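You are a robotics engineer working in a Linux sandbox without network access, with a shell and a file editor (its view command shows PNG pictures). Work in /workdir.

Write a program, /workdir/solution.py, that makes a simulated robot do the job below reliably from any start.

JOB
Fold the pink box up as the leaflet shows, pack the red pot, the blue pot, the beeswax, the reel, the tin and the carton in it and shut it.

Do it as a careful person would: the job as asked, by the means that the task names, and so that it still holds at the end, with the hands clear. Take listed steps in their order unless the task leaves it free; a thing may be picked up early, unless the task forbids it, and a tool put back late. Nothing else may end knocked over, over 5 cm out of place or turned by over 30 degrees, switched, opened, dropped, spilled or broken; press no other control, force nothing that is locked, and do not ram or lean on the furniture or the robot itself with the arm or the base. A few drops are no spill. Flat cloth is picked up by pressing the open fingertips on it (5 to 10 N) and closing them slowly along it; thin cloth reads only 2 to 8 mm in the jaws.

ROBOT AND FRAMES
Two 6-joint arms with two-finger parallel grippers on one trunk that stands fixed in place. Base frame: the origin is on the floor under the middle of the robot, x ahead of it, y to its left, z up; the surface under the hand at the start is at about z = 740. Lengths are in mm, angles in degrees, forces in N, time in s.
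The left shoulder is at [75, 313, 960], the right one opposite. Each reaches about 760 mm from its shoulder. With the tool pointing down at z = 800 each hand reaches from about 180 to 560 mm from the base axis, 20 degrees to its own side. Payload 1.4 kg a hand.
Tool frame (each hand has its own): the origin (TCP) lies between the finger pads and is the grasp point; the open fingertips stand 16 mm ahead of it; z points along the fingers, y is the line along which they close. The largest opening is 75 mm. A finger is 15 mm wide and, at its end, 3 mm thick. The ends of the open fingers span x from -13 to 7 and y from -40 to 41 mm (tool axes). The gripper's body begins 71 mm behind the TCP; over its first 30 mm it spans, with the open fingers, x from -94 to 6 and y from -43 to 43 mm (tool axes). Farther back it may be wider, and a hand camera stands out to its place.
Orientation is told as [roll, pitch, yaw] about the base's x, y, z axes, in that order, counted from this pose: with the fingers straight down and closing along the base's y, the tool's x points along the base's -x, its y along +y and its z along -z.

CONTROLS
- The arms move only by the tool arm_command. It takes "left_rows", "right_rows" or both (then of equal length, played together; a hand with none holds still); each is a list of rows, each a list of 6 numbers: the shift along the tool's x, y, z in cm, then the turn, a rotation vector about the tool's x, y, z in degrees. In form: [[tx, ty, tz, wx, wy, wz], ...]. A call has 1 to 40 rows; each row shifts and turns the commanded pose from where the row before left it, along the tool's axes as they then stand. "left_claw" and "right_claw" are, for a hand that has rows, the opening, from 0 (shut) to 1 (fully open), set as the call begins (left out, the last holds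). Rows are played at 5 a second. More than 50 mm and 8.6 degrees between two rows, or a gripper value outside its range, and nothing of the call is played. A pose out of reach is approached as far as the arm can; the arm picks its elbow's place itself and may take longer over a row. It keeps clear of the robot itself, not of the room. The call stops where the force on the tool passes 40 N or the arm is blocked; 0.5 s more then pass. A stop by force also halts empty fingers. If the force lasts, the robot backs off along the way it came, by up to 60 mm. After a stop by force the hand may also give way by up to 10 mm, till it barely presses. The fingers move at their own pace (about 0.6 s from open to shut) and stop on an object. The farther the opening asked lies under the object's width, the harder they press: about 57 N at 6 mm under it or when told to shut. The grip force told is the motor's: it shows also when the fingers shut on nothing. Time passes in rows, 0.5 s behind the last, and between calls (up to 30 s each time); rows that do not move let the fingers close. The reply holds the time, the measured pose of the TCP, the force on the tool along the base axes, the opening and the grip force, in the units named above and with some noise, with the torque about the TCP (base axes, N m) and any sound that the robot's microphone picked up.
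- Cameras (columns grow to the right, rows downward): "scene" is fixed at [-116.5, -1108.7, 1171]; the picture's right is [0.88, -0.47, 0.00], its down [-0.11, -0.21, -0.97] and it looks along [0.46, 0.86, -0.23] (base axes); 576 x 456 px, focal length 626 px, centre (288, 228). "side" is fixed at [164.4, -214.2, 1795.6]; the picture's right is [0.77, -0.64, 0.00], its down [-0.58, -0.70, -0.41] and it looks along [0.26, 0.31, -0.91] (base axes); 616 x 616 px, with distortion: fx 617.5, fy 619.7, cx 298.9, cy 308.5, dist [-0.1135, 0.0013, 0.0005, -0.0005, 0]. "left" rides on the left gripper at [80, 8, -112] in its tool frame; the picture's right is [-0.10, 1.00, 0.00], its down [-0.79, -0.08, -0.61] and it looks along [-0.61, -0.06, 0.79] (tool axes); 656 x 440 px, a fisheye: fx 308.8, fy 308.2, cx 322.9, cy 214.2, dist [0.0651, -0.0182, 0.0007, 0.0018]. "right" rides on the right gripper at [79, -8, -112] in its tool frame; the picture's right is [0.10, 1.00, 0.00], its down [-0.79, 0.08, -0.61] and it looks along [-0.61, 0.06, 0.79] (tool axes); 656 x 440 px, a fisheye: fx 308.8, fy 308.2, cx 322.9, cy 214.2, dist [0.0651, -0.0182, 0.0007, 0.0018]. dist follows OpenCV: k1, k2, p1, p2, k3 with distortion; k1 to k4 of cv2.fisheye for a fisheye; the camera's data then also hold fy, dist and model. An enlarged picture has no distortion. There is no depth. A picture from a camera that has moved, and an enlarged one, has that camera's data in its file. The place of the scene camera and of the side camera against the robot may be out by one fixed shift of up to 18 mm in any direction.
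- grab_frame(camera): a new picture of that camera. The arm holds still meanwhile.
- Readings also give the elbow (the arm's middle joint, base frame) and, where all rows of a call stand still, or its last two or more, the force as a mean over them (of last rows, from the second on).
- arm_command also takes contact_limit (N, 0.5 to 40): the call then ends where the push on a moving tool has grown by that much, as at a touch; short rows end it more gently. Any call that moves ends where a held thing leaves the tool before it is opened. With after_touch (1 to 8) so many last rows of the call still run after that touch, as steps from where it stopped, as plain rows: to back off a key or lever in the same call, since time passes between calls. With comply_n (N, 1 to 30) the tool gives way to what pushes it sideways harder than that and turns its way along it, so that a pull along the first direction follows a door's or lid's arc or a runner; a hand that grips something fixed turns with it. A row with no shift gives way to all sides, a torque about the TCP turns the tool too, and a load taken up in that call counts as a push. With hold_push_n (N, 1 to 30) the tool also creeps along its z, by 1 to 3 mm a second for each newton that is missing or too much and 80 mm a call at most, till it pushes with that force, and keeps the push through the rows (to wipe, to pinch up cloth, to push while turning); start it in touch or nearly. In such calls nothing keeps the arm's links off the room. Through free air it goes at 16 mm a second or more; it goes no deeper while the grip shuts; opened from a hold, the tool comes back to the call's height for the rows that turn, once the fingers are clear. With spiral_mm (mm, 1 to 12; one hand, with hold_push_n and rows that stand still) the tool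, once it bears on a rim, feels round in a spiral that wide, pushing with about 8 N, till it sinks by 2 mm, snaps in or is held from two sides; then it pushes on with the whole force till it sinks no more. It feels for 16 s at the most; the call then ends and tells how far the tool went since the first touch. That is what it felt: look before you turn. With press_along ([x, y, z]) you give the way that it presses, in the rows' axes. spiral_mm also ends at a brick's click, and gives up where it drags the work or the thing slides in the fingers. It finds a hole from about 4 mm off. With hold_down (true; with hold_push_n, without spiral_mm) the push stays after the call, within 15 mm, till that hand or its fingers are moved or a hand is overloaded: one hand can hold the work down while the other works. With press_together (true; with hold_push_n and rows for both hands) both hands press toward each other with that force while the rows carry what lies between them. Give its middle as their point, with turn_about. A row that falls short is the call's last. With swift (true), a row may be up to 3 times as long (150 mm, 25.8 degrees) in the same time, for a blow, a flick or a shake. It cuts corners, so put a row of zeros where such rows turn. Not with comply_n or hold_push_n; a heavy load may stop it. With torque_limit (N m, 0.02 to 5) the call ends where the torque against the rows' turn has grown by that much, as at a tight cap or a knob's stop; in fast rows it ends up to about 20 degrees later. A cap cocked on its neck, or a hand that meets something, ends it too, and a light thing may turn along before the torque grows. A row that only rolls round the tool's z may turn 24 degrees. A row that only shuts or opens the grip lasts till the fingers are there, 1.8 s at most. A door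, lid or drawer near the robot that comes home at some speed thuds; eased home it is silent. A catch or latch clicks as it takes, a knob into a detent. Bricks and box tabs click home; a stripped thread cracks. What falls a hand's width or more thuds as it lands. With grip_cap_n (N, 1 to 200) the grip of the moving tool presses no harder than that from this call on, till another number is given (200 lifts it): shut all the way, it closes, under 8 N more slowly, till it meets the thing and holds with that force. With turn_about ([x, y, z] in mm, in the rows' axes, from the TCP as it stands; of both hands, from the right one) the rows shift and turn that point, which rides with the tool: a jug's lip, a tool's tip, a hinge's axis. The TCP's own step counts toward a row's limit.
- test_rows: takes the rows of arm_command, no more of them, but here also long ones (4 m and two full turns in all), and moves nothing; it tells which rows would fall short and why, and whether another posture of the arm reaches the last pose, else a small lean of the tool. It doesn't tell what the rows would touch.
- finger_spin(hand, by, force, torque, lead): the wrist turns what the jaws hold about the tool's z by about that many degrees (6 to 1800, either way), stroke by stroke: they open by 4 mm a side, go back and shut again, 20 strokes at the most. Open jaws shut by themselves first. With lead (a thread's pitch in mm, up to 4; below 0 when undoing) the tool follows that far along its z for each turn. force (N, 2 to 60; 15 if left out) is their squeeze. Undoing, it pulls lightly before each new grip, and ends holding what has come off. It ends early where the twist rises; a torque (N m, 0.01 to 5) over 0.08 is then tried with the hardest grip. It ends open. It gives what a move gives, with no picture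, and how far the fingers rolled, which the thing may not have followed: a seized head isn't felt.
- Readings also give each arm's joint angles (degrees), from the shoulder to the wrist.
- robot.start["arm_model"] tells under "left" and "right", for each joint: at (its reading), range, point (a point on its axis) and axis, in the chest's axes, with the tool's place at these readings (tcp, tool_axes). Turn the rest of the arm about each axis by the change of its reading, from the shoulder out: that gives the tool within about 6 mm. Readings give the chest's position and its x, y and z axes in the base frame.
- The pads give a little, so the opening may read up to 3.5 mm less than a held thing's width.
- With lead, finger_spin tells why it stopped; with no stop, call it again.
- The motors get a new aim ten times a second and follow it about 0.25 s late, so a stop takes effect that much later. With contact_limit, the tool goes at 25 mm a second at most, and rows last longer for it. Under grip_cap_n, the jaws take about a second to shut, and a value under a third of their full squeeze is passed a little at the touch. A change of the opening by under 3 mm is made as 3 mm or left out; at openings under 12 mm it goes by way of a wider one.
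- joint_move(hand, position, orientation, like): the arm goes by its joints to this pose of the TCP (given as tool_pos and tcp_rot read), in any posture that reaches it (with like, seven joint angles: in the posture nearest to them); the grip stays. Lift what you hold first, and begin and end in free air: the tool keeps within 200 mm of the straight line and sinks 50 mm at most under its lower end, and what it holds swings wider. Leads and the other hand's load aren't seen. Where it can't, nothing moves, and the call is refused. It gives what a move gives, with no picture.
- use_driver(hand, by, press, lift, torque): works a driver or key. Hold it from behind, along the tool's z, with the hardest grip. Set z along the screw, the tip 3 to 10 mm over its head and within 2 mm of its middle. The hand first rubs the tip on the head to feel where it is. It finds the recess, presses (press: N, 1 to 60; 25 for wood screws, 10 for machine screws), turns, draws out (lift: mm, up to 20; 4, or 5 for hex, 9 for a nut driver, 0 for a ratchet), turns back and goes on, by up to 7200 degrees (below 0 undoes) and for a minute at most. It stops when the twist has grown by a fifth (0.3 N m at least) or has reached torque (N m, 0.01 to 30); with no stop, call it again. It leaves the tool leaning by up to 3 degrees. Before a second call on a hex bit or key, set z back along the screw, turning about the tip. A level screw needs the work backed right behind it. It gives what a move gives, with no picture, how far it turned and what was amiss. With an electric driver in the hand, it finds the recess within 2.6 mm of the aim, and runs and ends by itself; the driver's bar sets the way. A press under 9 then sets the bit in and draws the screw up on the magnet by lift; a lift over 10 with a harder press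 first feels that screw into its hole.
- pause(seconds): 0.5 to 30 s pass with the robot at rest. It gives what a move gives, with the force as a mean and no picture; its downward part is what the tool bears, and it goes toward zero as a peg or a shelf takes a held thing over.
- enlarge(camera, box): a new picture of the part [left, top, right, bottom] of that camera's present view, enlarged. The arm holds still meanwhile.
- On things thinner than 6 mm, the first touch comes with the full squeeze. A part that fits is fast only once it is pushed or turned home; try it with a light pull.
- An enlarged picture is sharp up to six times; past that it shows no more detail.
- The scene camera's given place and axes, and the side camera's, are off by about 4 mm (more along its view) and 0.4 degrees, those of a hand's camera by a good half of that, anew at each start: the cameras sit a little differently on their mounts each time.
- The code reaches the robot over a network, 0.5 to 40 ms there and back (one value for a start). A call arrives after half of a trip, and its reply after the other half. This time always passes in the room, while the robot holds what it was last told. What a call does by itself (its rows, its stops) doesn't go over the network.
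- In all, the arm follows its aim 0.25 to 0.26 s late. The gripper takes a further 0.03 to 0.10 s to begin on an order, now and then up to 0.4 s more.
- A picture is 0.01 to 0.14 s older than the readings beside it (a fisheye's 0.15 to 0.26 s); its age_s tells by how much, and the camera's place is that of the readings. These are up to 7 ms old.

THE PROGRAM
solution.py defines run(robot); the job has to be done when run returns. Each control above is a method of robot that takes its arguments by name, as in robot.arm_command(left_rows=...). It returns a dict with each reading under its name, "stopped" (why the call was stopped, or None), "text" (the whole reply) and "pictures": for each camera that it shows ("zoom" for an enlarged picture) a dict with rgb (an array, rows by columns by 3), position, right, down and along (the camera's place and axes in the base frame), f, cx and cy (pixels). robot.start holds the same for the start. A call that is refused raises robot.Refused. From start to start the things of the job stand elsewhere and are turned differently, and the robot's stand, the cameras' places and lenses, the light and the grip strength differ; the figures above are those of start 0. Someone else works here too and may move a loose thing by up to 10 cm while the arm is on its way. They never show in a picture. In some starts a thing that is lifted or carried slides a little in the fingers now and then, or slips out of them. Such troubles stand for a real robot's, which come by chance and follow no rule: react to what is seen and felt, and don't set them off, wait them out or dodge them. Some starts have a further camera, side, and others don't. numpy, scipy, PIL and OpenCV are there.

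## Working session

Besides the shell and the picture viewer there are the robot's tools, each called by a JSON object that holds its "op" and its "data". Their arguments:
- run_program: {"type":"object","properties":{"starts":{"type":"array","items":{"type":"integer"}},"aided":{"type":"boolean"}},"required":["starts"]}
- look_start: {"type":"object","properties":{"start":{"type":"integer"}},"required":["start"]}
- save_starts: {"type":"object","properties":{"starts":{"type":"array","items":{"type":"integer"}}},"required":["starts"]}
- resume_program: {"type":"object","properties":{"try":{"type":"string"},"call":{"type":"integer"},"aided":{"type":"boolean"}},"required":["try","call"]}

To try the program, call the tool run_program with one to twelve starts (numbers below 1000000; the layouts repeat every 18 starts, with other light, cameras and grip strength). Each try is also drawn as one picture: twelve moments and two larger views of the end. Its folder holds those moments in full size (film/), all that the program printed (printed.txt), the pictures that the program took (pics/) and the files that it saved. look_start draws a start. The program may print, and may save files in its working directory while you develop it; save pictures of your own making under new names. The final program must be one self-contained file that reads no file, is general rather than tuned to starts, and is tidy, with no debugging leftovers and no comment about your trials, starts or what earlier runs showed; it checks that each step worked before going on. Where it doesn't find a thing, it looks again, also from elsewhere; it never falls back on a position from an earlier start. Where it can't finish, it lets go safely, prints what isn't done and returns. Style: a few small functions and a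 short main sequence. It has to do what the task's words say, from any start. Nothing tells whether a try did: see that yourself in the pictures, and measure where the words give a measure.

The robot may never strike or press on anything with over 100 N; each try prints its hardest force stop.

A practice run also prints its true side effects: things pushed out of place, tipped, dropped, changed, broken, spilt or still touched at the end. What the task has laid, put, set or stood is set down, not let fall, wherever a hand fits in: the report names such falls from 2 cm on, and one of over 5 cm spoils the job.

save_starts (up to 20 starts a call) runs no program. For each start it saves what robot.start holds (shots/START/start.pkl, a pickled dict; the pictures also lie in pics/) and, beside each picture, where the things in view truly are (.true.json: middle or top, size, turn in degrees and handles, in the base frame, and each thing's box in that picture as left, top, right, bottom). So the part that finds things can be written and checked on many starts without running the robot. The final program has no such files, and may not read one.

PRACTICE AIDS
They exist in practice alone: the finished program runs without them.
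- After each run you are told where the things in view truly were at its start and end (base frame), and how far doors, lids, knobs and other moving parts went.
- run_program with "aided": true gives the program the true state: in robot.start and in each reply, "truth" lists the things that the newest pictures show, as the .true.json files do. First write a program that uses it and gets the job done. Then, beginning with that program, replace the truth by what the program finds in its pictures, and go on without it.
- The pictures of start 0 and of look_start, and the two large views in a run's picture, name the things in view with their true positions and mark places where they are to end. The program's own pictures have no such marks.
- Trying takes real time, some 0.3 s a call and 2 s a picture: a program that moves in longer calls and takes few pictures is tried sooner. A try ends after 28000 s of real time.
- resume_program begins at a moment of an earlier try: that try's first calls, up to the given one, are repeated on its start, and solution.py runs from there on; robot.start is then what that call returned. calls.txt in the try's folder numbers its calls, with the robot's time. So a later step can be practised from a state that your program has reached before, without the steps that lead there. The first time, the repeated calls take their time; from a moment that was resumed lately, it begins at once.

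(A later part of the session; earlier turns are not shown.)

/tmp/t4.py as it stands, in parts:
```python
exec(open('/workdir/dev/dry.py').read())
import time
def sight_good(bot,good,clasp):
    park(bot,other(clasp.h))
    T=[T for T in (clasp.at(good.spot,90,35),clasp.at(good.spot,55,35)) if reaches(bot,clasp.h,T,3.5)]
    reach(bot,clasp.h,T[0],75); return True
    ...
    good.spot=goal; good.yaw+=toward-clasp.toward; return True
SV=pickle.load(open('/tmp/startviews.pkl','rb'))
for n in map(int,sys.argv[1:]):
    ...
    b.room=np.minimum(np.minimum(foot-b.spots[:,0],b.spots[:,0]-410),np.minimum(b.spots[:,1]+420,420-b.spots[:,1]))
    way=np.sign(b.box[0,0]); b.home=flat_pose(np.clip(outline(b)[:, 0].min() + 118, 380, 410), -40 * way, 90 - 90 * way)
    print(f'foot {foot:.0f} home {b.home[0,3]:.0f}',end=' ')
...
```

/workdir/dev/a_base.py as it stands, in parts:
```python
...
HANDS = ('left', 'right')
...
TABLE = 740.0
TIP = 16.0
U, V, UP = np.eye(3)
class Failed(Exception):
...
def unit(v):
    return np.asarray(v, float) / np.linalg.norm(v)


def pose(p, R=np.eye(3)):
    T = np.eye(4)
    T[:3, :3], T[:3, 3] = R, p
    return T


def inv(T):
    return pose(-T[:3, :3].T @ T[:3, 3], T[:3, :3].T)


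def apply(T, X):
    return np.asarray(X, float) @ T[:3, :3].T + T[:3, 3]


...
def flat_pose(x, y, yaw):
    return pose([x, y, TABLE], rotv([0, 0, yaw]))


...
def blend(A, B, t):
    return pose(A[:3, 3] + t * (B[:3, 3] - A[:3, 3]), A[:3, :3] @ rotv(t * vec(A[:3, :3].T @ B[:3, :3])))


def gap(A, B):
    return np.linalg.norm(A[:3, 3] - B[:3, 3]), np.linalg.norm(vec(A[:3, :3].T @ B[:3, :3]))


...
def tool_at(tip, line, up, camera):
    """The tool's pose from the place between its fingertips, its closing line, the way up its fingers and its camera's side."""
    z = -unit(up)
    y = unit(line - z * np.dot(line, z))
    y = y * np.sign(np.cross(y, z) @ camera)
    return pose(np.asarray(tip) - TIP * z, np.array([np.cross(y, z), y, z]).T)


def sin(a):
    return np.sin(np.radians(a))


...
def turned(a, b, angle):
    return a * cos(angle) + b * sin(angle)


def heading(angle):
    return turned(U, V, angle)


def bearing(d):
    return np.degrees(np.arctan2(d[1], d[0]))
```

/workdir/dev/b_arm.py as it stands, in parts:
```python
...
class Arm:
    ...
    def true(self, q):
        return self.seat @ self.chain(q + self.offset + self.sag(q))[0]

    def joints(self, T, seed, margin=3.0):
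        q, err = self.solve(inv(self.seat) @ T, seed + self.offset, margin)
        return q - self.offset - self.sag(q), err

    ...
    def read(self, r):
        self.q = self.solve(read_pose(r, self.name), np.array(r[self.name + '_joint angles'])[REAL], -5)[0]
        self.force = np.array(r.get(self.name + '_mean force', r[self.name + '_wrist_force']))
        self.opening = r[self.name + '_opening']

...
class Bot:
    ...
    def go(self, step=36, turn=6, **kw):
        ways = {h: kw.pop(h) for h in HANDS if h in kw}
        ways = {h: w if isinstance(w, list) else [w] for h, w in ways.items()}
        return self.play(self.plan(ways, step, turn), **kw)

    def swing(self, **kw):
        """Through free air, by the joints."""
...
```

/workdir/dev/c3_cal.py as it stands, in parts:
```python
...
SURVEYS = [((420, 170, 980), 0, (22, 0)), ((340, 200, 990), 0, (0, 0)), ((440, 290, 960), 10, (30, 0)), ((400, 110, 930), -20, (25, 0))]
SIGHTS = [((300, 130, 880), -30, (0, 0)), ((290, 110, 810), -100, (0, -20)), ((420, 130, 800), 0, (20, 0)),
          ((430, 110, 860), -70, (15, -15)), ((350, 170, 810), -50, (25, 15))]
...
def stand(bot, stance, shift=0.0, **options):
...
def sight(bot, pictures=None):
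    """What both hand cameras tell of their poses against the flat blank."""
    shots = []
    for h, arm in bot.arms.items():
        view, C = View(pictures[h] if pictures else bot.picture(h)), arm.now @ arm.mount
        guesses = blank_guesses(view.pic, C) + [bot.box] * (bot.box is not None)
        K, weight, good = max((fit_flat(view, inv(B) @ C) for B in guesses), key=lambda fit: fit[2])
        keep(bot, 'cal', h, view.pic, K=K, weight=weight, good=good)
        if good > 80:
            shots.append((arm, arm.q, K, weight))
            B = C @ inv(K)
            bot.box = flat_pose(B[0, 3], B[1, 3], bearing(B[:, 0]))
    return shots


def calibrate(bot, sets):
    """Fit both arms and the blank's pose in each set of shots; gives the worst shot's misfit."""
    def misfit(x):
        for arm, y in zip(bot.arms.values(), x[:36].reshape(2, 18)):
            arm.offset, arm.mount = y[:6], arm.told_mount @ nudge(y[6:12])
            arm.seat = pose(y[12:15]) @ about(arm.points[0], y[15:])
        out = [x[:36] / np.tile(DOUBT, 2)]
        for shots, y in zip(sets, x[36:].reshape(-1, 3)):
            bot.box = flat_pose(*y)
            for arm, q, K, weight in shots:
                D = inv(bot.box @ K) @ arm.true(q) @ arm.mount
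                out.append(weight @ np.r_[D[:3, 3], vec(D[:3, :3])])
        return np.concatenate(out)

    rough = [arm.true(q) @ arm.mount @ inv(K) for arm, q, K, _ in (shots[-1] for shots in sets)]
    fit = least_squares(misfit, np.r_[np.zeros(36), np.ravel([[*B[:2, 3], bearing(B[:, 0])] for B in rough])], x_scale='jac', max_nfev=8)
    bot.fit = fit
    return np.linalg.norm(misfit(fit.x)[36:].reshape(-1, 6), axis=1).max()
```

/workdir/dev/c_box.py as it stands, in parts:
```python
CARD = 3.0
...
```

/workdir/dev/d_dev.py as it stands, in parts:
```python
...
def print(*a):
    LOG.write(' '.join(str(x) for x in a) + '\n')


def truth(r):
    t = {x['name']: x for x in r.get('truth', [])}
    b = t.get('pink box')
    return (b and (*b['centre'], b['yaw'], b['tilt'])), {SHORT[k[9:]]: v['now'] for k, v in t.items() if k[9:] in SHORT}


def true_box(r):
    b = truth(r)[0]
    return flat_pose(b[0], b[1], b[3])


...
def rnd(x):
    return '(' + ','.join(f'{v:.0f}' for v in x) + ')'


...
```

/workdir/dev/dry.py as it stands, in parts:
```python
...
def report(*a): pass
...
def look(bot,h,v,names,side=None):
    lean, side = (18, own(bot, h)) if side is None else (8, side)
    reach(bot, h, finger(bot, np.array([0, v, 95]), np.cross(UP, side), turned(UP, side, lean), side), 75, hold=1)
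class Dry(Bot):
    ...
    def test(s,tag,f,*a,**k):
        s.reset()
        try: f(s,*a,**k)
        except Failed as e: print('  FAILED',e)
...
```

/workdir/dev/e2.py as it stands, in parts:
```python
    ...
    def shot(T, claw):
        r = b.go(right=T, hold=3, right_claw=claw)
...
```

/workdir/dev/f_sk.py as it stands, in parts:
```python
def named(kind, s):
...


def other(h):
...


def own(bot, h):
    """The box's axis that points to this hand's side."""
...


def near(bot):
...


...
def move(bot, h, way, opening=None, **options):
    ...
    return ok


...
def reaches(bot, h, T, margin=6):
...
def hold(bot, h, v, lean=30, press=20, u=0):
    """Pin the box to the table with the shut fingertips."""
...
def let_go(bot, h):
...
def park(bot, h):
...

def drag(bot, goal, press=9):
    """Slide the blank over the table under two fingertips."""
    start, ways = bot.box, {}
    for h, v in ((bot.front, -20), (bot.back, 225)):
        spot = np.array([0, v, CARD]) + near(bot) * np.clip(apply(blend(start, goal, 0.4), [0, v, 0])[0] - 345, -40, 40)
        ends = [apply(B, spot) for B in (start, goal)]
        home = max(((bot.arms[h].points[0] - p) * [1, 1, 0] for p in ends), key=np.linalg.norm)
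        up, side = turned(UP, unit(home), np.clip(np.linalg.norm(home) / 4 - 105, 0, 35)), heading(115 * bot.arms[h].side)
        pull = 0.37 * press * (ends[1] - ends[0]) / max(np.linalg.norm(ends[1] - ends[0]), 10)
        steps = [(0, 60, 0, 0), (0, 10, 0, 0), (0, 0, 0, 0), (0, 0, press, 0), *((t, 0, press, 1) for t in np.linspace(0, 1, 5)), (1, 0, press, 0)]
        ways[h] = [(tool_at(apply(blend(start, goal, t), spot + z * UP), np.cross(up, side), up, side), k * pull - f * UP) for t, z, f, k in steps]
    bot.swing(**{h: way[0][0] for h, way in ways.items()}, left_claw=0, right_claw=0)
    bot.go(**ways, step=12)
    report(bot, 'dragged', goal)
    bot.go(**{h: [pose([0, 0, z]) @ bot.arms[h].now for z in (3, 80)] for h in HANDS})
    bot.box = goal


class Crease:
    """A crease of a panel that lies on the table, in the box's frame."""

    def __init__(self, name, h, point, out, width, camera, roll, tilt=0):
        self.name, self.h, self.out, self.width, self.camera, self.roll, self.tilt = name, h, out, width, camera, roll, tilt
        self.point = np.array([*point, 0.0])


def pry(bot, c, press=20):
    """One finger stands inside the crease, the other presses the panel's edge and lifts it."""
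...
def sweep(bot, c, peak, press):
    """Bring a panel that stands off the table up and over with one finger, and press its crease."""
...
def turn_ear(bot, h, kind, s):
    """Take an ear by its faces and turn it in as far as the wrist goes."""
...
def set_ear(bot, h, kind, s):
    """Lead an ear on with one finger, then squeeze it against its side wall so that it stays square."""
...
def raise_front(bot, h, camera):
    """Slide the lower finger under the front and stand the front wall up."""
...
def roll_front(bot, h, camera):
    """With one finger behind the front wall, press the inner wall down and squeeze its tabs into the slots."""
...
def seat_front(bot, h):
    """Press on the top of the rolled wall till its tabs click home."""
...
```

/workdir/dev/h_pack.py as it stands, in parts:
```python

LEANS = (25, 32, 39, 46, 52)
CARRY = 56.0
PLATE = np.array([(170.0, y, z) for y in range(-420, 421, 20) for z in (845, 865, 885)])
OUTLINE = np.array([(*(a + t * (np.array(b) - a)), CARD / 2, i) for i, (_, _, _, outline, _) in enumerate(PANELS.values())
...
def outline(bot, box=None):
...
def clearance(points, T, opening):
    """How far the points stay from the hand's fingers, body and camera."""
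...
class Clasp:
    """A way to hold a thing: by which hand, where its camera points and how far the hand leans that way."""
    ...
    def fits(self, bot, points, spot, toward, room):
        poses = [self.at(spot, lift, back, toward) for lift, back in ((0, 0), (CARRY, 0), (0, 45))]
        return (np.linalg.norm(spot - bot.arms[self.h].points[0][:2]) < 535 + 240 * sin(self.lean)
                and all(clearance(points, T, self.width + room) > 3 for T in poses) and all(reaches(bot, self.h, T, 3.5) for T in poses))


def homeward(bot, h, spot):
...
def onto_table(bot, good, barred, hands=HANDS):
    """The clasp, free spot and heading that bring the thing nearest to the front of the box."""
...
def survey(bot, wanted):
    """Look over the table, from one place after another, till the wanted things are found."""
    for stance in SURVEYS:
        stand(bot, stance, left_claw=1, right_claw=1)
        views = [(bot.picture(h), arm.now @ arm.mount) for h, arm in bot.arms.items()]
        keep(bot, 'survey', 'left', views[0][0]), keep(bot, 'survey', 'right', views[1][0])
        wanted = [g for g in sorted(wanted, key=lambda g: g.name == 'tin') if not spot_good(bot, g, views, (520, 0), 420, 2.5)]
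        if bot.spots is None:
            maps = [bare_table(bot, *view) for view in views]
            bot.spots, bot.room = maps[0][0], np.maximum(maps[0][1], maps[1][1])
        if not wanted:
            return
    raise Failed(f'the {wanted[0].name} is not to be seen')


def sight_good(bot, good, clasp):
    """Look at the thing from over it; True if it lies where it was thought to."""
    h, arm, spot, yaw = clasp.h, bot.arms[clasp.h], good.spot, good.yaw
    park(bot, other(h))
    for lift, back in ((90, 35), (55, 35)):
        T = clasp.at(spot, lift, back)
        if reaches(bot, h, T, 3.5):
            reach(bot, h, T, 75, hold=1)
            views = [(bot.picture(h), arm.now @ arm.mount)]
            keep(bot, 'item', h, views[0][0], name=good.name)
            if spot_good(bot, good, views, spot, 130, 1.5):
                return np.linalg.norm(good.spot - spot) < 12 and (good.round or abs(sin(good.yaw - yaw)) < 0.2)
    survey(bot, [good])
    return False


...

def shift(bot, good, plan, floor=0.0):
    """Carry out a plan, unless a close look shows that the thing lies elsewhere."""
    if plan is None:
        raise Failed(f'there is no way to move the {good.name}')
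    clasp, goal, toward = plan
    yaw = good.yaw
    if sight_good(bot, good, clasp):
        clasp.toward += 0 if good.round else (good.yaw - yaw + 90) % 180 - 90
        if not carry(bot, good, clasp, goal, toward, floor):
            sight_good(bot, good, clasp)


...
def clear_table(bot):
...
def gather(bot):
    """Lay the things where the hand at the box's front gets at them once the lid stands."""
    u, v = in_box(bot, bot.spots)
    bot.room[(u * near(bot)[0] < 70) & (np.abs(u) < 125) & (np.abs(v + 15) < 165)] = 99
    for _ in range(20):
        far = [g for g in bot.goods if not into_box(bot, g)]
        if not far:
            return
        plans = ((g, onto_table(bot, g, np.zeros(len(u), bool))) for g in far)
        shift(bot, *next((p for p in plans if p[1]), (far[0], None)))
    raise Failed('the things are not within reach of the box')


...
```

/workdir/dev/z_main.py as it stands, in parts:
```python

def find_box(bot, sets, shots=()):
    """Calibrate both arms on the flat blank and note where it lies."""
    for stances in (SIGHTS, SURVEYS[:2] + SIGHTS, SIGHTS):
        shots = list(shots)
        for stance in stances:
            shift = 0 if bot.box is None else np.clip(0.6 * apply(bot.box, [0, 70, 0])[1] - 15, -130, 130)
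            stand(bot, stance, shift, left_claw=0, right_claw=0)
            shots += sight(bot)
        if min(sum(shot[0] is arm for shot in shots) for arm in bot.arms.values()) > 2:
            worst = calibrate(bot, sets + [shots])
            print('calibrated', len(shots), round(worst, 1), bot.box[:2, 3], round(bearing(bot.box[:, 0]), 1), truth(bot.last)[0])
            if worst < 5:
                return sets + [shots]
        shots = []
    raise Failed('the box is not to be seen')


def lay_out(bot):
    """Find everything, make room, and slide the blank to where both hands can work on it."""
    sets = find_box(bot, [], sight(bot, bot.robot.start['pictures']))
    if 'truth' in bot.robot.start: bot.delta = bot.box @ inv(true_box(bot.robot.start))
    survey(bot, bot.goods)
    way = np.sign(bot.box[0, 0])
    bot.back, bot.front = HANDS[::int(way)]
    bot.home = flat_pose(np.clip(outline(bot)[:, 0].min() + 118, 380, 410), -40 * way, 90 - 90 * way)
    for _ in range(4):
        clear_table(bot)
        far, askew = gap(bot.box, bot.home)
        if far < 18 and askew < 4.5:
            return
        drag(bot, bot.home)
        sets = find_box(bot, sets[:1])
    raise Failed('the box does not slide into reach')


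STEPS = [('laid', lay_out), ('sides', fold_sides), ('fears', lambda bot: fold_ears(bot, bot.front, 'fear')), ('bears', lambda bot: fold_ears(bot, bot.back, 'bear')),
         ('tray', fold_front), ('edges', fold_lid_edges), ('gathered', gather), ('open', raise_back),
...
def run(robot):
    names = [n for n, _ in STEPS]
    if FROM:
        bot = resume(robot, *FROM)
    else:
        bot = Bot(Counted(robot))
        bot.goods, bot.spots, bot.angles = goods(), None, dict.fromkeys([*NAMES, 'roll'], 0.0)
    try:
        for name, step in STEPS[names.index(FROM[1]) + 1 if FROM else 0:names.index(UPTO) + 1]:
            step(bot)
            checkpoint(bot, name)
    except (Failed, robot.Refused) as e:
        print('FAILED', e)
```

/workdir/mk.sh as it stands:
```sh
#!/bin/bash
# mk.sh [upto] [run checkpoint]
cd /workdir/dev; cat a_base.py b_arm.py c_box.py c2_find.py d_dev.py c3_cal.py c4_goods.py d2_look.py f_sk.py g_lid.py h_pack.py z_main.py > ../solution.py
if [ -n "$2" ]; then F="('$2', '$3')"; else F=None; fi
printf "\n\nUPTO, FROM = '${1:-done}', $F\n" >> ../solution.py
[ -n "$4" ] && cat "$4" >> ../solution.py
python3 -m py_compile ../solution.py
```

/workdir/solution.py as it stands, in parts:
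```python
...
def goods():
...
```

```bash
cd /workdir; python3 - <<'E'
p='dev/h_pack.py'; s=open(p).read()
s=s.replace("LEANS = (25, 32, 39, 46, 52)","LEANS = (25, 32, 39, 46)")
s=s.replace("PLATE = np.array([(170.0,","PLATE = np.array([(190.0,")
s=s.replace("""        poses = [self.at(spot, lift, back, toward) for lift, back in ((0, 0), (CARRY, 0), (0, 45))]
        return (np.linalg.norm(spot - bot.arms[self.h].points[0][:2]) < 535 + 240 * sin(self.lean)
                and all(clearance(points, T, self.width + room) > 3 for T in poses) and all(reaches(bot, self.h, T, 3.5) for T in poses))""",
"""        poses = [self.at(spot, lift, back, toward) for lift, back in ((0, 0), (CARRY, 0), (0, 45), (CARRY, 35))]
        return (np.linalg.norm(spot - bot.arms[self.h].points[0][:2]) < 535 + 200 * sin(self.lean)
                and all(clearance(points, T, self.width + room) > 3 for T in poses) and all(reaches(bot, self.h, T, 3.5) for T in poses))""")
s=s.replace("    for lift, back in ((90, 35), (55, 35)):","    for lift, back in ((90, 35), (55, 35), (40, 110)):")
s=s.replace('''def shift(bot, good, plan, floor=0.0):
    """Carry out a plan, unless a close look shows that the thing lies elsewhere."""
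    if plan is None:
        raise Failed(f'there is no way to move the {good.name}')
    clasp''','''def draw_in(bot, good):
    """Slide a thing that can't be taken where it lies toward the nearer arm, under a fingertip."""
    h = min(HANDS, key=lambda h: np.linalg.norm(good.spot - bot.arms[h].points[0][:2]))
    clasp, home = Clasp(good, h, homeward(bot, h, good.spot), LEANS[-1]), heading(homeward(bot, h, good.spot))
    lean = np.interp(np.linalg.norm(good.spot - bot.arms[h].points[0][:2]), (560, 700), (20, 57))
    up, side = turned(UP, home, lean), np.cross(home, UP) * bot.arms[h].side
    at = lambda s, z, f=0: (tool_at(np.array([*good.spot, TABLE + good.height + 1 + z]) + s * home, np.cross(up, side), up, side), f * (0.3 * home * (s > 5) - UP))
    if sight_good(bot, good, clasp):
        move(bot, h, at(30, 45), 0, step=20)
        move(bot, h, [at(3, 12), at(3, 0), at(3, 0, 7), at(10, 0, 7), at(60, 0, 7), at(60, 0), at(70, 45)], step=10)
        report(bot, 'drawn', bot.box, [h])
        good.spot = good.spot + 50 * home[:2]
        sight_good(bot, good, clasp)


def shift(bot, good, plan, floor=0.0):
    """Carry out a plan, unless a close look shows that the thing lies elsewhere."""
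    if plan is None:
        return draw_in(bot, good)
    clasp''')
s=s.replace("plans = ((g, onto_table(bot, g, np.zeros(len(u), bool))) for g in far)","plans = ((g, onto_table(bot, g, v > 30)) for g in far)")
open(p,'w').write(s)
E
python3 - <<'E'
p='/tmp/t4.py'; s=open(p).read()
s=s.replace("clasp.at(good.spot,55,35))","clasp.at(good.spot,55,35),clasp.at(good.spot,40,110))")
s=s.replace("SV=pickle","def report(bot,tag,*a):\n    if tag=='drawn': print('DRAWN',end=' ')\nSV=pickle")
open(p,'w').write(s)
E
./mk.sh; (python3 /tmp/t4.py 0 2 3 6 11 > /tmp/o1.txt 2>&1 &  python3 /tmp/t4.py 13 15 16 10 > /tmp/o2.txt 2>&1; wait); cat /tmp/o1.txt /tmp/o2.txt | sed 's/margin/m/g; s/plate/p/g; s/hands/h/g; s/off=[0-9]* //g; s/rows/r/g; s/table=/t=/g; s/cal[^|]*|//'
cat > /tmp/t6.py <<'E'
exec(open('/workdir/dev/dry.py').read())
for box in [(380,-40,0),(365,-50,-4),(365,-28,4),(425,-28,4),(425,-52,-4),(410,40,180)]:
    print('\n',box)
    b=Dry(0,box); nb=near(b)[0]
    def sides(b):
        hold(b,b.back,62,u=15*nb); look(b,b.front,-90,[])
        for s in (1,-1):
            c=Crease(named('side',s),b.front,(76.5*s,-45),s*U,48,-V,42,22*(s==nb))
            pry(b,c); b.angles[c.name]=20; sweep(b,c,160,22); b.angles[c.name]=90;look(b,b.front,-90,[])
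        let_go(b,b.back)
    b.test('sides',sides)
    def ears(b,h,kind):
        d=own(b,h)[1]; park(b,h); hold(b,other(h),-d*112)
        for s in (1,-1):
            look(b,h,d*75,[]); b.angles[named(kind,s)]=-20; turn_ear(b,h,kind,s); b.angles[named(kind,s)]=65; set_ear(b,h,kind,s); b.angles[named(kind,s)]=88
        park(b,h); let_go(b,other(h))
    b.test('fears',ears,b.front,'fear'); b.test('bears',ears,b.back,'bear')
    def front(b):
        h=b.front; hold(b,b.back,20,20); look(b,h,-110,[],near(b)); pry(b,Crease('roll',h,(0,-129.5),-V,53.2,near(b),28),16)
        raise_front(b,h,near(b)); b.angles.update(front=45,roll=15); look(b,h,-110,[],near(b)); roll_front(b,h,near(b)); seat_front(b,h);look(b,h,-110,[],near(b)); park(b,h); let_go(b,b.back)
    b.test('front',front); print()
    def edges(b):
        h=b.back; hold(b,b.front,142); look(b,h,265,[])
        for s in (1,-1):
            c=Crease(named('wing', s), h, (72.2 * s, 235), s * U, 40, V, 44, 12 * (s == nb)); pry(b,c); b.angles[c.name]=20; sweep(b,c,163,12); look(b,h,265,[])
        c=Crease('flap', h, (0, 283), V, 39.6, near(b), 38); pry(b,c); b.angles['flap']=20; sweep(b,c,95,0); b.angles['flap']=50; look(b,h,300,[],near(b)); park(b,h); let_go(b,b.front)
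    b.test('edges',edges); b.angles.update(back=47,lid=8)
    b.test('raise',raise_back); b.test('tuck',tuck_lid); b.test('end',lambda b:(look(b,b.front,-30,[]),park(b,b.front)))
E
python3 /tmp/t6.py | sed 's/margin/m/g; s/plate/p/g; s/hands/h/g; s/off=[0-9]* //g; s/rows/r/g; s/table=/t=/g'
```

```text
0: foot 686 home 380  tin:r25(518,-220) clear m=22 p=99 h=99 r=39 t=3 | drag m=26 p=91 h=39 r=43 t=3 | red :l25(386,-172) blue:l25(314,-184) reel:l32(494,-148) cart:r32(458,-268) gather m=21 p=53 h=71 r=178 t=3 | pack m=28 p=26 h=303 r=231 t=3 | 8s
2: foot 686 home 410  clear m=99 p=999 h=999 r=0 t=999 | drag m=30 p=112 h=38 r=46 t=3 | red :l46(410,-172) blue:r32(482,-184) DRAWN reel:r46(458,-256) gather m=14 p=38 h=74 r=196 t=3 | pack m=7 p=70 h=307 r=262 t=3 | 8s
3: foot 686 home 380  clear m=99 p=999 h=999 r=0 t=999 | drag m=31 p=70 h=48 r=49 t=3 | red :l25(386,-172) blue:l39(314,-184) reel:l25(506,-76) tin:l25(554,-16) cart:r39(458,-184) gather m=21 p=35 h=82 r=206 t=3 | pack m=28 p=26 h=304 r=215 t=3 | 11s
6: foot 686 home 380  clear m=99 p=999 h=999 r=0 t=999 | drag m=34 p=80 h=43 r=49 t=3 | blue:r46(386,-172) reel:l25(314,-184) gather m=20 p=22 h=85 r=91 t=3 | pack m=24 p=26 h=150 r=244 t=3 | 8s
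11: foot 686 home 380  red :l25(566,-4) blue:r25(518,-220) bees:r25(518,-304) tin:r25(590,-196) cart:r25(458,-376) clear m=24 p=24 h=99 r=157 t=3 | drag m=26 p=75 h=40 r=54 t=3 | red :r25(386,-172) gather m=24 p=64 h=67 r=37 t=3 | pack m=40 p=47 h=307 r=242 t=3 | 9s
13: foot 686 home 380  clear m=99 p=999 h=999 r=0 t=999 | drag m=34 p=91 h=39 r=45 t=3 | red :l32(386,-172) blue:r46(314,-184) reel:l25(506,-76) cart:r46(458,-184) DRAWN tin:r39(470,-256) gather m=21 p=55 h=71 r=310 t=3 | pack m=28 p=26 h=303 r=208 t=3 | 9s
15: foot 686 home 380  clear m=99 p=999 h=999 r=0 t=999 | drag m=37 p=77 h=48 r=46 t=2 | red :r32(386,-172) blue:l25(314,-184) bees:r32(458,-184) reel:l46(506,-100) cart:l32(518,-28) gather m=17 p=42 h=80 r=228 t=3 | pack m=23 p=26 h=280 r=221 t=3 | 12s
16: foot 686 home 410  red :l25(542,224) clear m=24 p=99 h=99 r=32 t=3 | drag m=25 p=61 h=90 r=59 t=1 | blue:r32(410,176) bees:r39(530,152) tin:l32(458,236) gather m=12 p=98 h=111 r=138 t=3 | pack m=30 p=69 h=308 r=231 t=3 | 9s
10: foot 686 home 380  red :l25(566,20) clear m=24 p=99 h=99 r=31 t=3 | drag m=25 p=51 h=51 r=53 t=3 | red :l25(386,-172) blue:r32(314,-184) reel:l39(458,-184) tin:r32(470,-256) gather m=22 p=27 h=91 r=206 t=3 | pack m=28 p=26 h=303 r=223 t=3 | 9s

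 (380, -40, 0)
sides m=10 p=24 h=19 r=321 t=-1 | fears m=5 p=62 h=69 r=327 t=3 | bears m=6 p=63 h=84 r=252 t=3 | front m=24 p=82 h=9 r=321 t=-1 | 
edges m=24 p=33 h=7 r=397 t=-1 | raise m=24 p=43 h=106 r=136 t=7 | tuck m=22 p=46 h=79 r=158 t=27 | end m=24 p=99 h=359 r=32 t=54 | 
 (365, -50, -4)
sides m=10 p=9 h=19 r=322 t=-1 | fears m=7 p=41 h=69 r=323 t=3 | bears m=11 p=56 h=84 r=253 t=3 | front m=24 p=68 h=9 r=320 t=-1 | 
edges m=24 p=33 h=7 r=399 t=-1 | raise m=24 p=50 h=106 r=133 t=7 | tuck m=22 p=56 h=79 r=157 t=27 | end m=24 p=82 h=363 r=31 t=54 | 
 (365, -28, 4)
sides m=10 p=13 h=19 r=323 t=-1 | fears m=8 p=51 h=69 r=326 t=3 | bears m=12 p=34 h=84 r=253 t=3 | front m=24 p=59 h=9 r=321 t=-1 | 
edges m=24 p=6 h=7 r=398 t=-1 | raise m=17 p=1 h=106 r=136 t=7 | tuck m=17 p=16 h=79 r=157 t=27 | end m=24 p=99 h=347 r=32 t=54 | 
 (425, -28, 4)
  FAILED the right hand does not reach [530. -66. 804.] (13, [ 31.  85.   5.  85.  90. -63.])
sides m=10 p=97 h=43 r=57 t=3 |   FAILED the fear+ is out of reach
fears m=19 p=99 h=71 r=58 t=3 |   FAILED the bear+ is out of reach
bears m=24 p=99 h=154 r=64 t=3 | front m=24 p=99 h=9 r=315 t=-13 | 
edges m=22 p=59 h=7 r=399 t=-1 | raise m=22 p=60 h=106 r=138 t=7 | tuck m=16 p=64 h=79 r=158 t=27 | end m=24 p=99 h=355 r=32 t=54 | 
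 (425, -52, -4)
  FAILED the right hand does not reach [ 525. -104.  757.] (7, [ 27.  83.  19.  81.  88. -59.])
sides m=10 p=119 h=43 r=57 t=3 |   FAILED the fear+ is out of reach
fears m=24 p=99 h=70 r=56 t=3 |   FAILED the bear+ is out of reach
bears m=24 p=99 h=154 r=67 t=3 | front m=24 p=99 h=9 r=317 t=-9 | 
  FAILED the left hand does not reach [372. 190. 770.] (54, [ 17.  70.  57.  85.  71. -80.])
edges m=19 p=87 h=7 r=194 t=-1 | raise m=19 p=85 h=18 r=146 t=1 | tuck m=9 p=85 h=79 r=158 t=27 | end m=24 p=99 h=373 r=31 t=54 | 
 (410, 40, 180)
  FAILED the left hand does not reach [513.  85. 757.] (3, [ 29.  88.   9.  85.  88. -61.])
sides m=10 p=51 h=19 r=178 t=-1 |   FAILED the fear- is out of reach
fears m=8 p=76 h=69 r=183 t=3 |   FAILED the bear- is out of reach
bears m=10 p=93 h=122 r=136 t=3 | front m=24 p=99 h=9 r=317 t=-9 | 
edges m=20 p=59 h=7 r=400 t=-1 | raise m=24 p=66 h=106 r=136 t=7 |   FAILED the right hand does not reach [410.  26. 867.] (6, [40. 67. 27. 85. 90. 40.])
tuck m=25 p=69 h=79 r=129 t=27 | end m=24 p=99 h=-7 r=32 t=54 | 
```

```bash
cd /workdir; sed -i 's/^for box in .*/for box in eval(sys.argv[1]):/' /tmp/t6.py; (python3 /tmp/t6.py "[(392,-30,3),(392,-50,-3),(392,-30,-3),(392,-50,3)]" > /tmp/o1.txt & python3 /tmp/t6.py "[(400,-40,0),(385,40,180),(392,30,177),(392,50,183)]" > /tmp/o2.txt; wait); cat /tmp/o1.txt /tmp/o2.txt | sed 's/margin/m/g; s/plate/p/g; s/hands/h/g; s/off=[0-9]* //g; s/rows=[0-9]* //g; s/table=/t=/g'
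```

```text
 (392, -30, 3)
sides m=10 p=37 h=19 t=-1 | fears m=9 p=70 h=69 t=3 | bears m=7 p=65 h=84 t=3 | front m=24 p=88 h=9 t=-1 | 
edges m=24 p=33 h=7 t=-1 | raise m=24 p=35 h=106 t=7 | tuck m=22 p=40 h=79 t=27 | end m=24 p=99 h=352 t=54 | 
 (392, -50, -3)
sides m=10 p=33 h=19 t=-1 | fears m=11 p=63 h=69 t=3 | bears m=9 p=82 h=84 t=3 | front m=24 p=97 h=9 t=-1 | 
edges m=21 p=54 h=7 t=-1 | raise m=24 p=68 h=106 t=7 | tuck m=18 p=70 h=79 t=27 | end m=24 p=99 h=367 t=54 | 
 (392, -30, -3)
sides m=10 p=34 h=19 t=-1 | fears m=7 p=63 h=69 t=3 | bears m=6 p=70 h=69 t=3 | front m=24 p=96 h=9 t=-1 | 
edges m=21 p=53 h=7 t=-1 | raise m=24 p=69 h=106 t=7 | tuck m=20 p=70 h=79 t=27 | end m=24 p=99 h=348 t=54 | 
 (392, -50, 3)
sides m=10 p=36 h=19 t=-1 | fears m=6 p=70 h=69 t=3 | bears m=10 p=65 h=84 t=3 | front m=24 p=89 h=9 t=-1 | 
edges m=24 p=34 h=7 t=-1 | raise m=24 p=35 h=106 t=7 | tuck m=19 p=40 h=79 t=27 | end m=24 p=99 h=372 t=54 | 
 (400, -40, 0)
sides m=10 p=42 h=19 t=-1 | fears m=7 p=71 h=69 t=3 | bears m=11 p=83 h=84 t=3 | front m=24 p=99 h=9 t=-1 | 
edges m=23 p=50 h=7 t=-1 | raise m=24 p=61 h=106 t=7 | tuck m=18 p=65 h=79 t=27 | end m=24 p=99 h=360 t=54 | 
 (385, 40, 180)
sides m=11 p=29 h=19 t=-1 | fears m=6 p=65 h=69 t=3 | bears m=12 p=68 h=84 t=3 | front m=24 p=87 h=9 t=-1 | 
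edges m=24 p=37 h=7 t=-1 | raise m=24 p=48 h=106 t=7 | tuck m=11 p=51 h=79 t=27 | end m=24 p=99 h=359 t=54 | 
 (392, 30, 177)
sides m=11 p=37 h=19 t=-1 | fears m=9 p=70 h=69 t=3 | bears m=7 p=65 h=84 t=3 | front m=24 p=88 h=9 t=-1 | 
edges m=24 p=33 h=7 t=-1 | raise m=24 p=35 h=106 t=7 | tuck m=13 p=40 h=79 t=27 | end m=24 p=99 h=352 t=54 | 
 (392, 50, 183)
sides m=10 p=33 h=19 t=-1 | fears m=11 p=63 h=69 t=3 | bears m=9 p=82 h=84 t=3 | front m=24 p=97 h=9 t=-1 | 
edges m=21 p=54 h=7 t=-1 | raise m=24 p=68 h=106 t=7 | tuck m=5 p=70 h=79 t=27 | end m=24 p=99 h=367 t=54 | 
```

```bash
cd /workdir; python3 - <<'E'
p='dev/z_main.py'; s=open(p).read()
s=s.replace("flat_pose(np.clip(outline(bot)[:, 0].min() + 118, 380, 410), -40 * way","flat_pose(385, -40 * way").replace("far < 18 and askew < 4.5","far < 14 and askew < 4")
open(p,'w').write(s)
E
sed -i 's/flat_pose(np.clip(outline(b)\[:, 0\].min() + 118, 380, 410)/flat_pose(385/' /tmp/t4.py; ./mk.sh sides
```

```text
(no output)
```

{"op": "run_program", "data": {"starts": [0], "aided": true}}

```text
start 0: the program ran to its end; ended at 219 s after 114 calls; force stops 0; side effects: none; picture: runs/065_start0/film.png
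truly, at the start (base frame, mm): pink box middle [386.0, -24.0, 741.0], turned 5.0 degrees; red pot middle [537.0, 235.0, 751.0], turned -177.0 degrees; pink box inside top [386.0, -22.0, 743.0], turned 5.0 degrees; blue pot middle [512.0, 352.0, 751.0], turned 20.0 degrees; beeswax middle [591.0, -194.0, 749.0], turned 19.0 degrees; reel middle [608.0, 58.0, 750.0], turned 126.0 degrees; tin middle [535.0, 51.0, 749.0], turned -180.0 degrees; carton middle [607.0, -77.0, 750.0], turned 64.0 degrees; purple t-shirt middle [447.0, 669.0, 765.0], its own corners (two of the hem, then the upper outer ends) [[380.0, 667.0, 742.0], [446.0, 644.0, 767.0], [424.0, 749.0, 741.0], [426.0, 591.0, 741.0]], the middle of its top edge [517.0, 741.0, 741.0], 20% lying open; teal peg bar middle [436.0, -528.0, 753.0], turned -87.0 degrees; pink peg bar middle [486.0, -532.0, 753.0], turned 88.0 degrees; pink box lid flap middle [360.0, 277.0, 741.0], turned to 0.0 degrees (shut 90.0, open 0.0); pink peg bar middle [536.0, -528.0, 753.0], turned -89.0 degrees; pink box inner wall middle [400.0, -183.0, 741.0], turned to 0.0 degrees (shut 90.0, open 0.0); pink box left front ear middle [295.0, -139.0, 741.0], turned to -0.0 degrees (shut 90.0, open 0.0); pink box wall top middle [398.0, -156.0, 741.0], turned to -0.0 degrees (shut 90.0, open 0.0)
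truly, at the end (base frame, mm): pink box middle [386.0, -24.0, 742.0], turned 5.0 degrees; red pot middle [569.0, 128.0, 751.0], turned 172.0 degrees; pink box inside top [386.0, -23.0, 743.0], turned 5.0 degrees; blue pot middle [512.0, 352.0, 751.0], turned 20.0 degrees; beeswax middle [591.0, -194.0, 749.0], turned 19.0 degrees; reel middle [608.0, 58.0, 750.0], turned 126.0 degrees; tin middle [518.0, -316.0, 749.0], turned 142.0 degrees; carton middle [607.0, -77.0, 750.0], turned 64.0 degrees; pink box lid middle [369.0, 181.0, 741.0], turned to 0.0 degrees (shut 90.0, open 0.0); pink box left front ear middle [295.0, -140.0, 742.0], turned to 0.0 degrees (shut 90.0, open 0.0); pink box wall top middle [398.0, -157.0, 742.0], turned to -0.0 degrees (shut 90.0, open 0.0); pink box front wall middle [395.0, -130.0, 742.0], turned to 0.0 degrees (shut 90.0, open 0.0); pink box inner wall middle [400.0, -184.0, 742.0], turned to -0.0 degrees (shut 90.0, open 0.0); pink box left lid wing middle [279.0, 177.0, 742.0], turned to 0.1 degrees (shut 90.0, open 0.0); pink box lid flap middle [361.0, 277.0, 742.0], turned to 0.1 degrees (shut 90.0, open 0.0); pink box back wall middle [377.0, 81.0, 741.0], turned to -0.0 degrees (shut 90.0, open 0.0)
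truly, parts that move: pink box lid flap turns from 90 (shut) to 0 (open) degrees: 0 at the start, 0 to 0.1 on the way, 0.1 at the end; pink box inner wall turns from 90 (shut) to 0 (open) degrees: 0 at the start, 0 to 0 on the way, -0 at the end; pink box left front ear turns from 90 (shut) to 0 (open) degrees: -0 at the start, -0 to -0 on the way, 0 at the end; pink box wall top turns from 90 (shut) to 0 (open) degrees: -0 at the start, -0 to -0 on the way, -0 at the end; pink box left lid wing turns from 90 (shut) to 0 (open) degrees: 0 at the start, 0 to 0.1 on the way, 0.1 at the end; pink box left back ear turns from 90 (shut) to 0 (open) degrees: 0 at the start, 0 to 0 on the way, 0 at the end; pink box lid turns from 90 (shut) to 0 (open) degrees: 0 at the start, 0 to 0 on the way, 0 at the end; pink box left side turns from 90 (shut) to 0 (open) degrees: -0 at the start, -0 to -0 on the way, 0 at the end
```

```bash
cd /workdir; cat runs/065_start0/log.txt
```

```text
calibrated 12 2.3 [383.03 -22.18] 5.3 (386.0, -24.0, 741.0, 5.0, 0)
   red pot 0.83 [532.5 237.5] 0.0 was None (array([532.8, 237.6, 751. ]), -177.0, 0)
   blue pot 0.78 [505. 355.] 0.0 was None (array([507.2, 354.4, 751. ]), 20.0, 0)
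   beeswax 0.66 [ 587.5 -192.5] 0.0 was None (array([ 588.9, -191.2,  749. ]), 19.0, 0)
   reel 0.97 [607.5  62.5] 0.0 was None (array([604.6,  60.9, 750. ]), 126.0, 0)
   carton 0.72 [602.5 -77.5] 66.0 was None (array([604.3, -74.1, 750. ]), 64.0, 0)
   tin 0.89 [532.5  52.5] 0.0 was None (array([531.7,  53.6, 749. ]), -180.0, 0)
   red pot 0.91 [531.5 236.5] 0.0 was [532.5 237.5] (array([532.8, 237.6, 751. ]), -177.0, 0)
took red pot left 172 25 l (176,241,5) d(2,-2,1) e(-2,-6,-3) F(1,-0,-1) o37 | [386, -24, 741, 5] 
down True l (198,133,5) d(0,1,1) e(-0,1,-1) F(1,1,-0) o37 | [386, -24, 741, 5] 
   tin 0.71 [531.5  53. ] 0.0 was [532.5  52.5] (array([531.7,  53.6, 749. ]), -180.0, 0)
took tin right -143 25 r (156,63,6) d(-1,1,1) e(1,2,0) F(0,0,-1) o34 | [386, -24, 741, 5] 
down True r (106,-304,4) d(-4,1,-1) e(1,6,3) F(1,-0,-3) o34 | [386, -24, 741, 5] 
dragged l (-51,237,3) d(-24,12,-0) e(25,55,5) F(3,-2,-11) o0 r (-41,-9,3) d(-1,11,0) e(22,-2,1) F(1,-1,-9) o0 | [386, -24, 741, 5] 
calibrated 10 2.3 [383.01 -22.76] 5.2 (386.0, -24.0, 742.0, 5.0, 0)
dragged l (-50,238,3) d(-24,13,-0) e(25,54,5) F(3,-1,-11) o0 r (-41,-9,4) d(-1,11,1) e(21,-2,2) F(1,-2,-9) o0 | [386, -24, 741, 5] 
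calibrated 10 2.3 [383.11 -23.19] 5.1 (386.0, -24.0, 741.0, 5.0, 0)
dragged l (-51,238,3) d(-24,13,-0) e(25,53,6) F(2,-2,-12) o0 r (-41,-8,4) d(-1,12,1) e(21,-4,1) F(-2,-2,-10) o0 | [386, -24, 741, 5] 
calibrated 10 2.4 [383.04 -22.89] 5.2 (386.0, -24.0, 742.0, 5.0, 0)
dragged l (-50,237,2) d(-23,12,-1) e(26,54,5) F(4,-3,-12) o0 r (-40,-9,3) d(-0,11,0) e(21,-5,2) F(1,-2,-10) o0 | [386, -24, 741, 5] 
calibrated 10 2.4 [383.25 -23.01] 5.2 (386.0, -24.0, 742.0, 5.0, 0)
FAILED the box does not slide into reach
```

View /workdir/runs/065_start0/film.png

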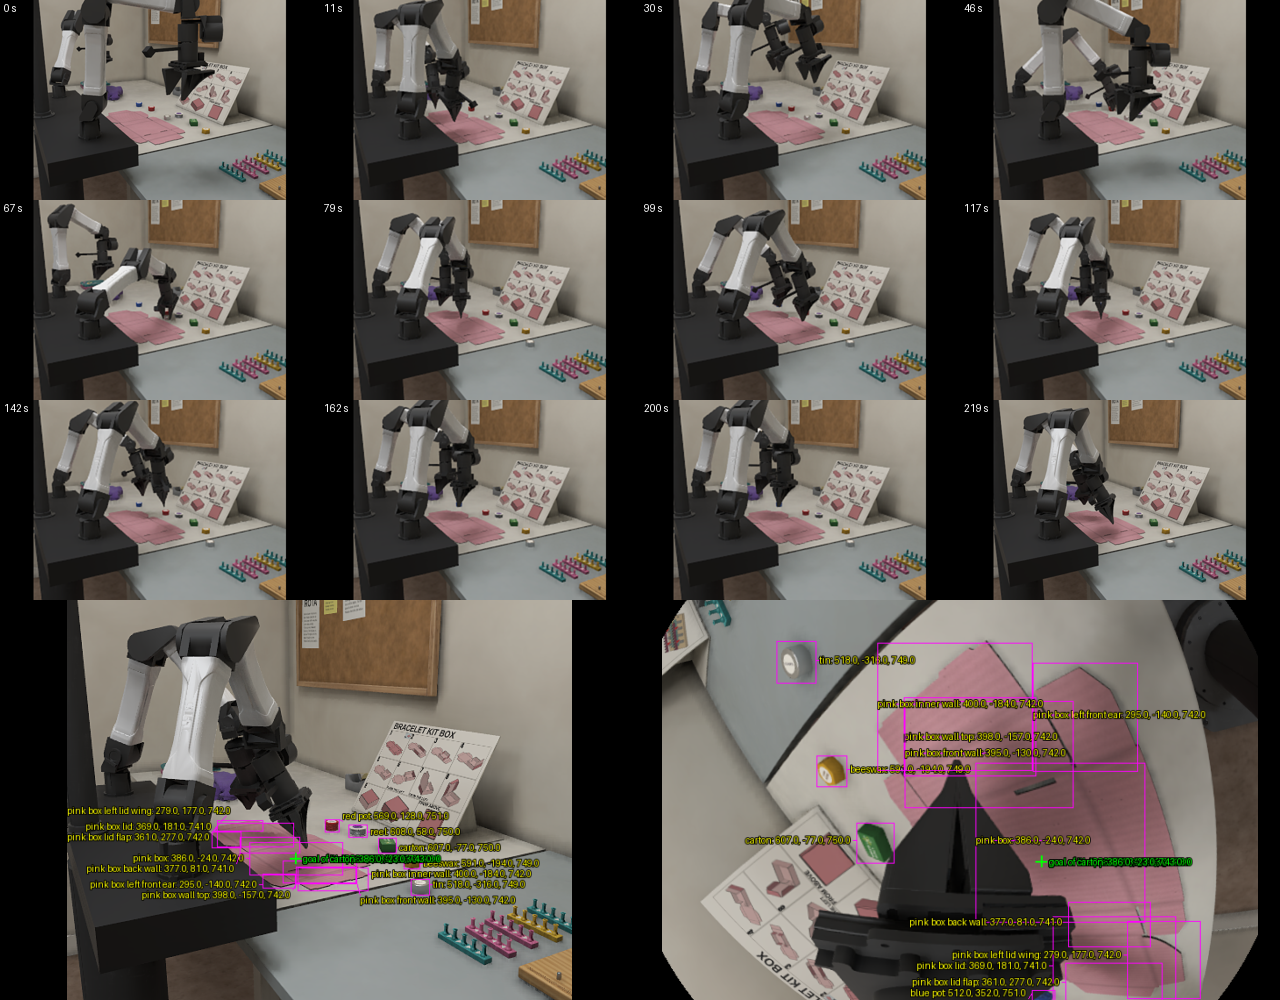

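```bash
cd /workdir; python3 - <<'E'
p='dev/c3_cal.py'; s=open(p).read()
s=s.replace("shots.append((arm, arm.q, K, weight))","shots.append((h, arm.q, K, weight))")
s=s.replace("""            for arm, q, K, weight in shots:
                D = inv(bot.box @ K) @ arm.true(q) @ arm.mount""","""            for h, q, K, weight in shots:
                D = inv(bot.box @ K) @ bot.arms[h].eye(q)""")
s=s.replace("rough = [arm.true(q) @ arm.mount @ inv(K) for arm, q, K, _ in","rough = [bot.arms[h].eye(q) @ inv(K) for h, q, K, _ in")
open(p,'w').write(s)
p='dev/b_arm.py'; s=open(p).read()
s=s.replace("    def joints(self, T","""    def eye(self, q=None):
        return self.true(self.q if q is None else q) @ self.mount

    def joints(self, T""")
open(p,'w').write(s)
p='dev/z_main.py'; s=open(p).read()
a=s.index('def find_box'); b=s.index('STEPS =')
s=s[:a]+'''def find_box(bot, shots=()):
    """Calibrate both arms on the flat blank and note where it lies."""
    for stances in (SIGHTS, SURVEYS[:2] + SIGHTS, SIGHTS):
        shots = list(shots)
        for stance in stances:
            shift = 0 if bot.box is None else np.clip(0.6 * apply(bot.box, [0, 70, 0])[1] - 15, -130, 130)
            stand(bot, stance, shift, left_claw=0, right_claw=0)
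            shots += sight(bot)
        if min(sum(shot[0] == h for shot in shots) for h in HANDS) > 2:
            worst = calibrate(bot, bot.shots[:1] + [shots])
            print('calibrated', len(shots), round(worst, 1), bot.box[:2, 3], round(bearing(bot.box[:, 0]), 1), truth(bot.last)[0])
            if worst < 5:
                if truth(bot.last)[0]: bot.delta = bot.box @ inv(true_box(bot.last))
                return bot.shots.append(shots)
        shots = []
    raise Failed('the box is not to be seen')


def find_all(bot):
    find_box(bot, sight(bot, bot.robot.start['pictures']))
    survey(bot, bot.goods)
    way = np.sign(bot.box[0, 0])
    bot.back, bot.front = HANDS[::int(way)]
    bot.home = flat_pose(385, -40 * way, 90 - 90 * way)


def lay_out(bot):
    """Make room, and slide the blank to where both hands can work on it."""
    for _ in range(5):
        clear_table(bot)
        far, askew = gap(bot.box, bot.home)
        if far < 14 and askew < 4:
            return
        drag(bot, bot.home)
        find_box(bot)
    raise Failed('the box does not slide into reach')


'''+s[b:]
s=s.replace("STEPS = [('laid', lay_out)","STEPS = [('found', find_all), ('cleared', clear_table), ('laid', lay_out)")
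s=s.replace("bot.goods, bot.spots, bot.angles = goods(), None,","bot.goods, bot.shots, bot.spots, bot.angles = goods(), [], None,")
open(p,'w').write(s)
p='dev/f_sk.py'; s=open(p).read()
a=s.index('def drag('); b=s.index('class Crease')
s=s[:a]+'''def drag(bot, goal, press=9):
    """Slide the blank over the table under two fingertips, pulling the harder the more they lag."""
    start, ways = bot.box, {}
    for h, v in ((bot.front, -20), (bot.back, 225)):
        spot = np.array([0, v, CARD]) + near(bot) * np.clip(apply(blend(start, goal, 0.4), [0, v, 0])[0] - 345, -40, 40)
        home = max(((bot.arms[h].points[0] - apply(B, spot)) * [1, 1, 0] for B in (start, goal)), key=np.linalg.norm)
        up, side = turned(UP, unit(home), np.clip(np.linalg.norm(home) / 4 - 105, 0, 35)), heading(115 * bot.arms[h].side)
        ways[h] = [tool_at(apply(blend(start, goal, t), spot), np.cross(up, side), up, side) for t in np.linspace(0, 1, 4 + int(gap(start, goal)[0] / 30))]
    bot.swing(**{h: pose(60 * UP) @ way[0] for h, way in ways.items()}, left_claw=0, right_claw=0)
    bot.go(**{h: [pose(10 * UP) @ way[0], way[0], (way[0], -press * UP)] for h, way in ways.items()}, step=12)
    pull = {h: np.zeros(3) for h in HANDS}
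    for i in [*range(1, len(ways[h]))] + [-1] * 6:
        bot.go(**{h: (way[i], pull[h] - press * UP) for h, way in ways.items()}, step=12)
        report(bot, f'drag {rnd(pull["left"]*10)} {rnd(pull["right"]*10)}', goal)
        lag = {h: (apply(way[i], TIP * UP) - apply(bot.arms[h].now, TIP * UP)) * [1, 1, 0] for h, way in ways.items()}
        if i < 0 and max(map(np.linalg.norm, lag.values())) < 5:
            break
        pull = {h: pull[h] + 0.13 * lag[h] for h in HANDS}
        pull = {h: f * min(1, press / np.linalg.norm(f)) for h, f in pull.items()}
    bot.go(**{h: [(way[-1], -press * UP), way[-1], pose(80 * UP) @ way[-1]] for h, way in ways.items()})
    bot.box = goal


'''+s[b:]
open(p,'w').write(s)
E
sed -i 's/arm.now @ arm.mount/arm.eye()/' dev/c3_cal.py dev/h_pack.py; ./mk.sh laid
```

```text
(no output)
```

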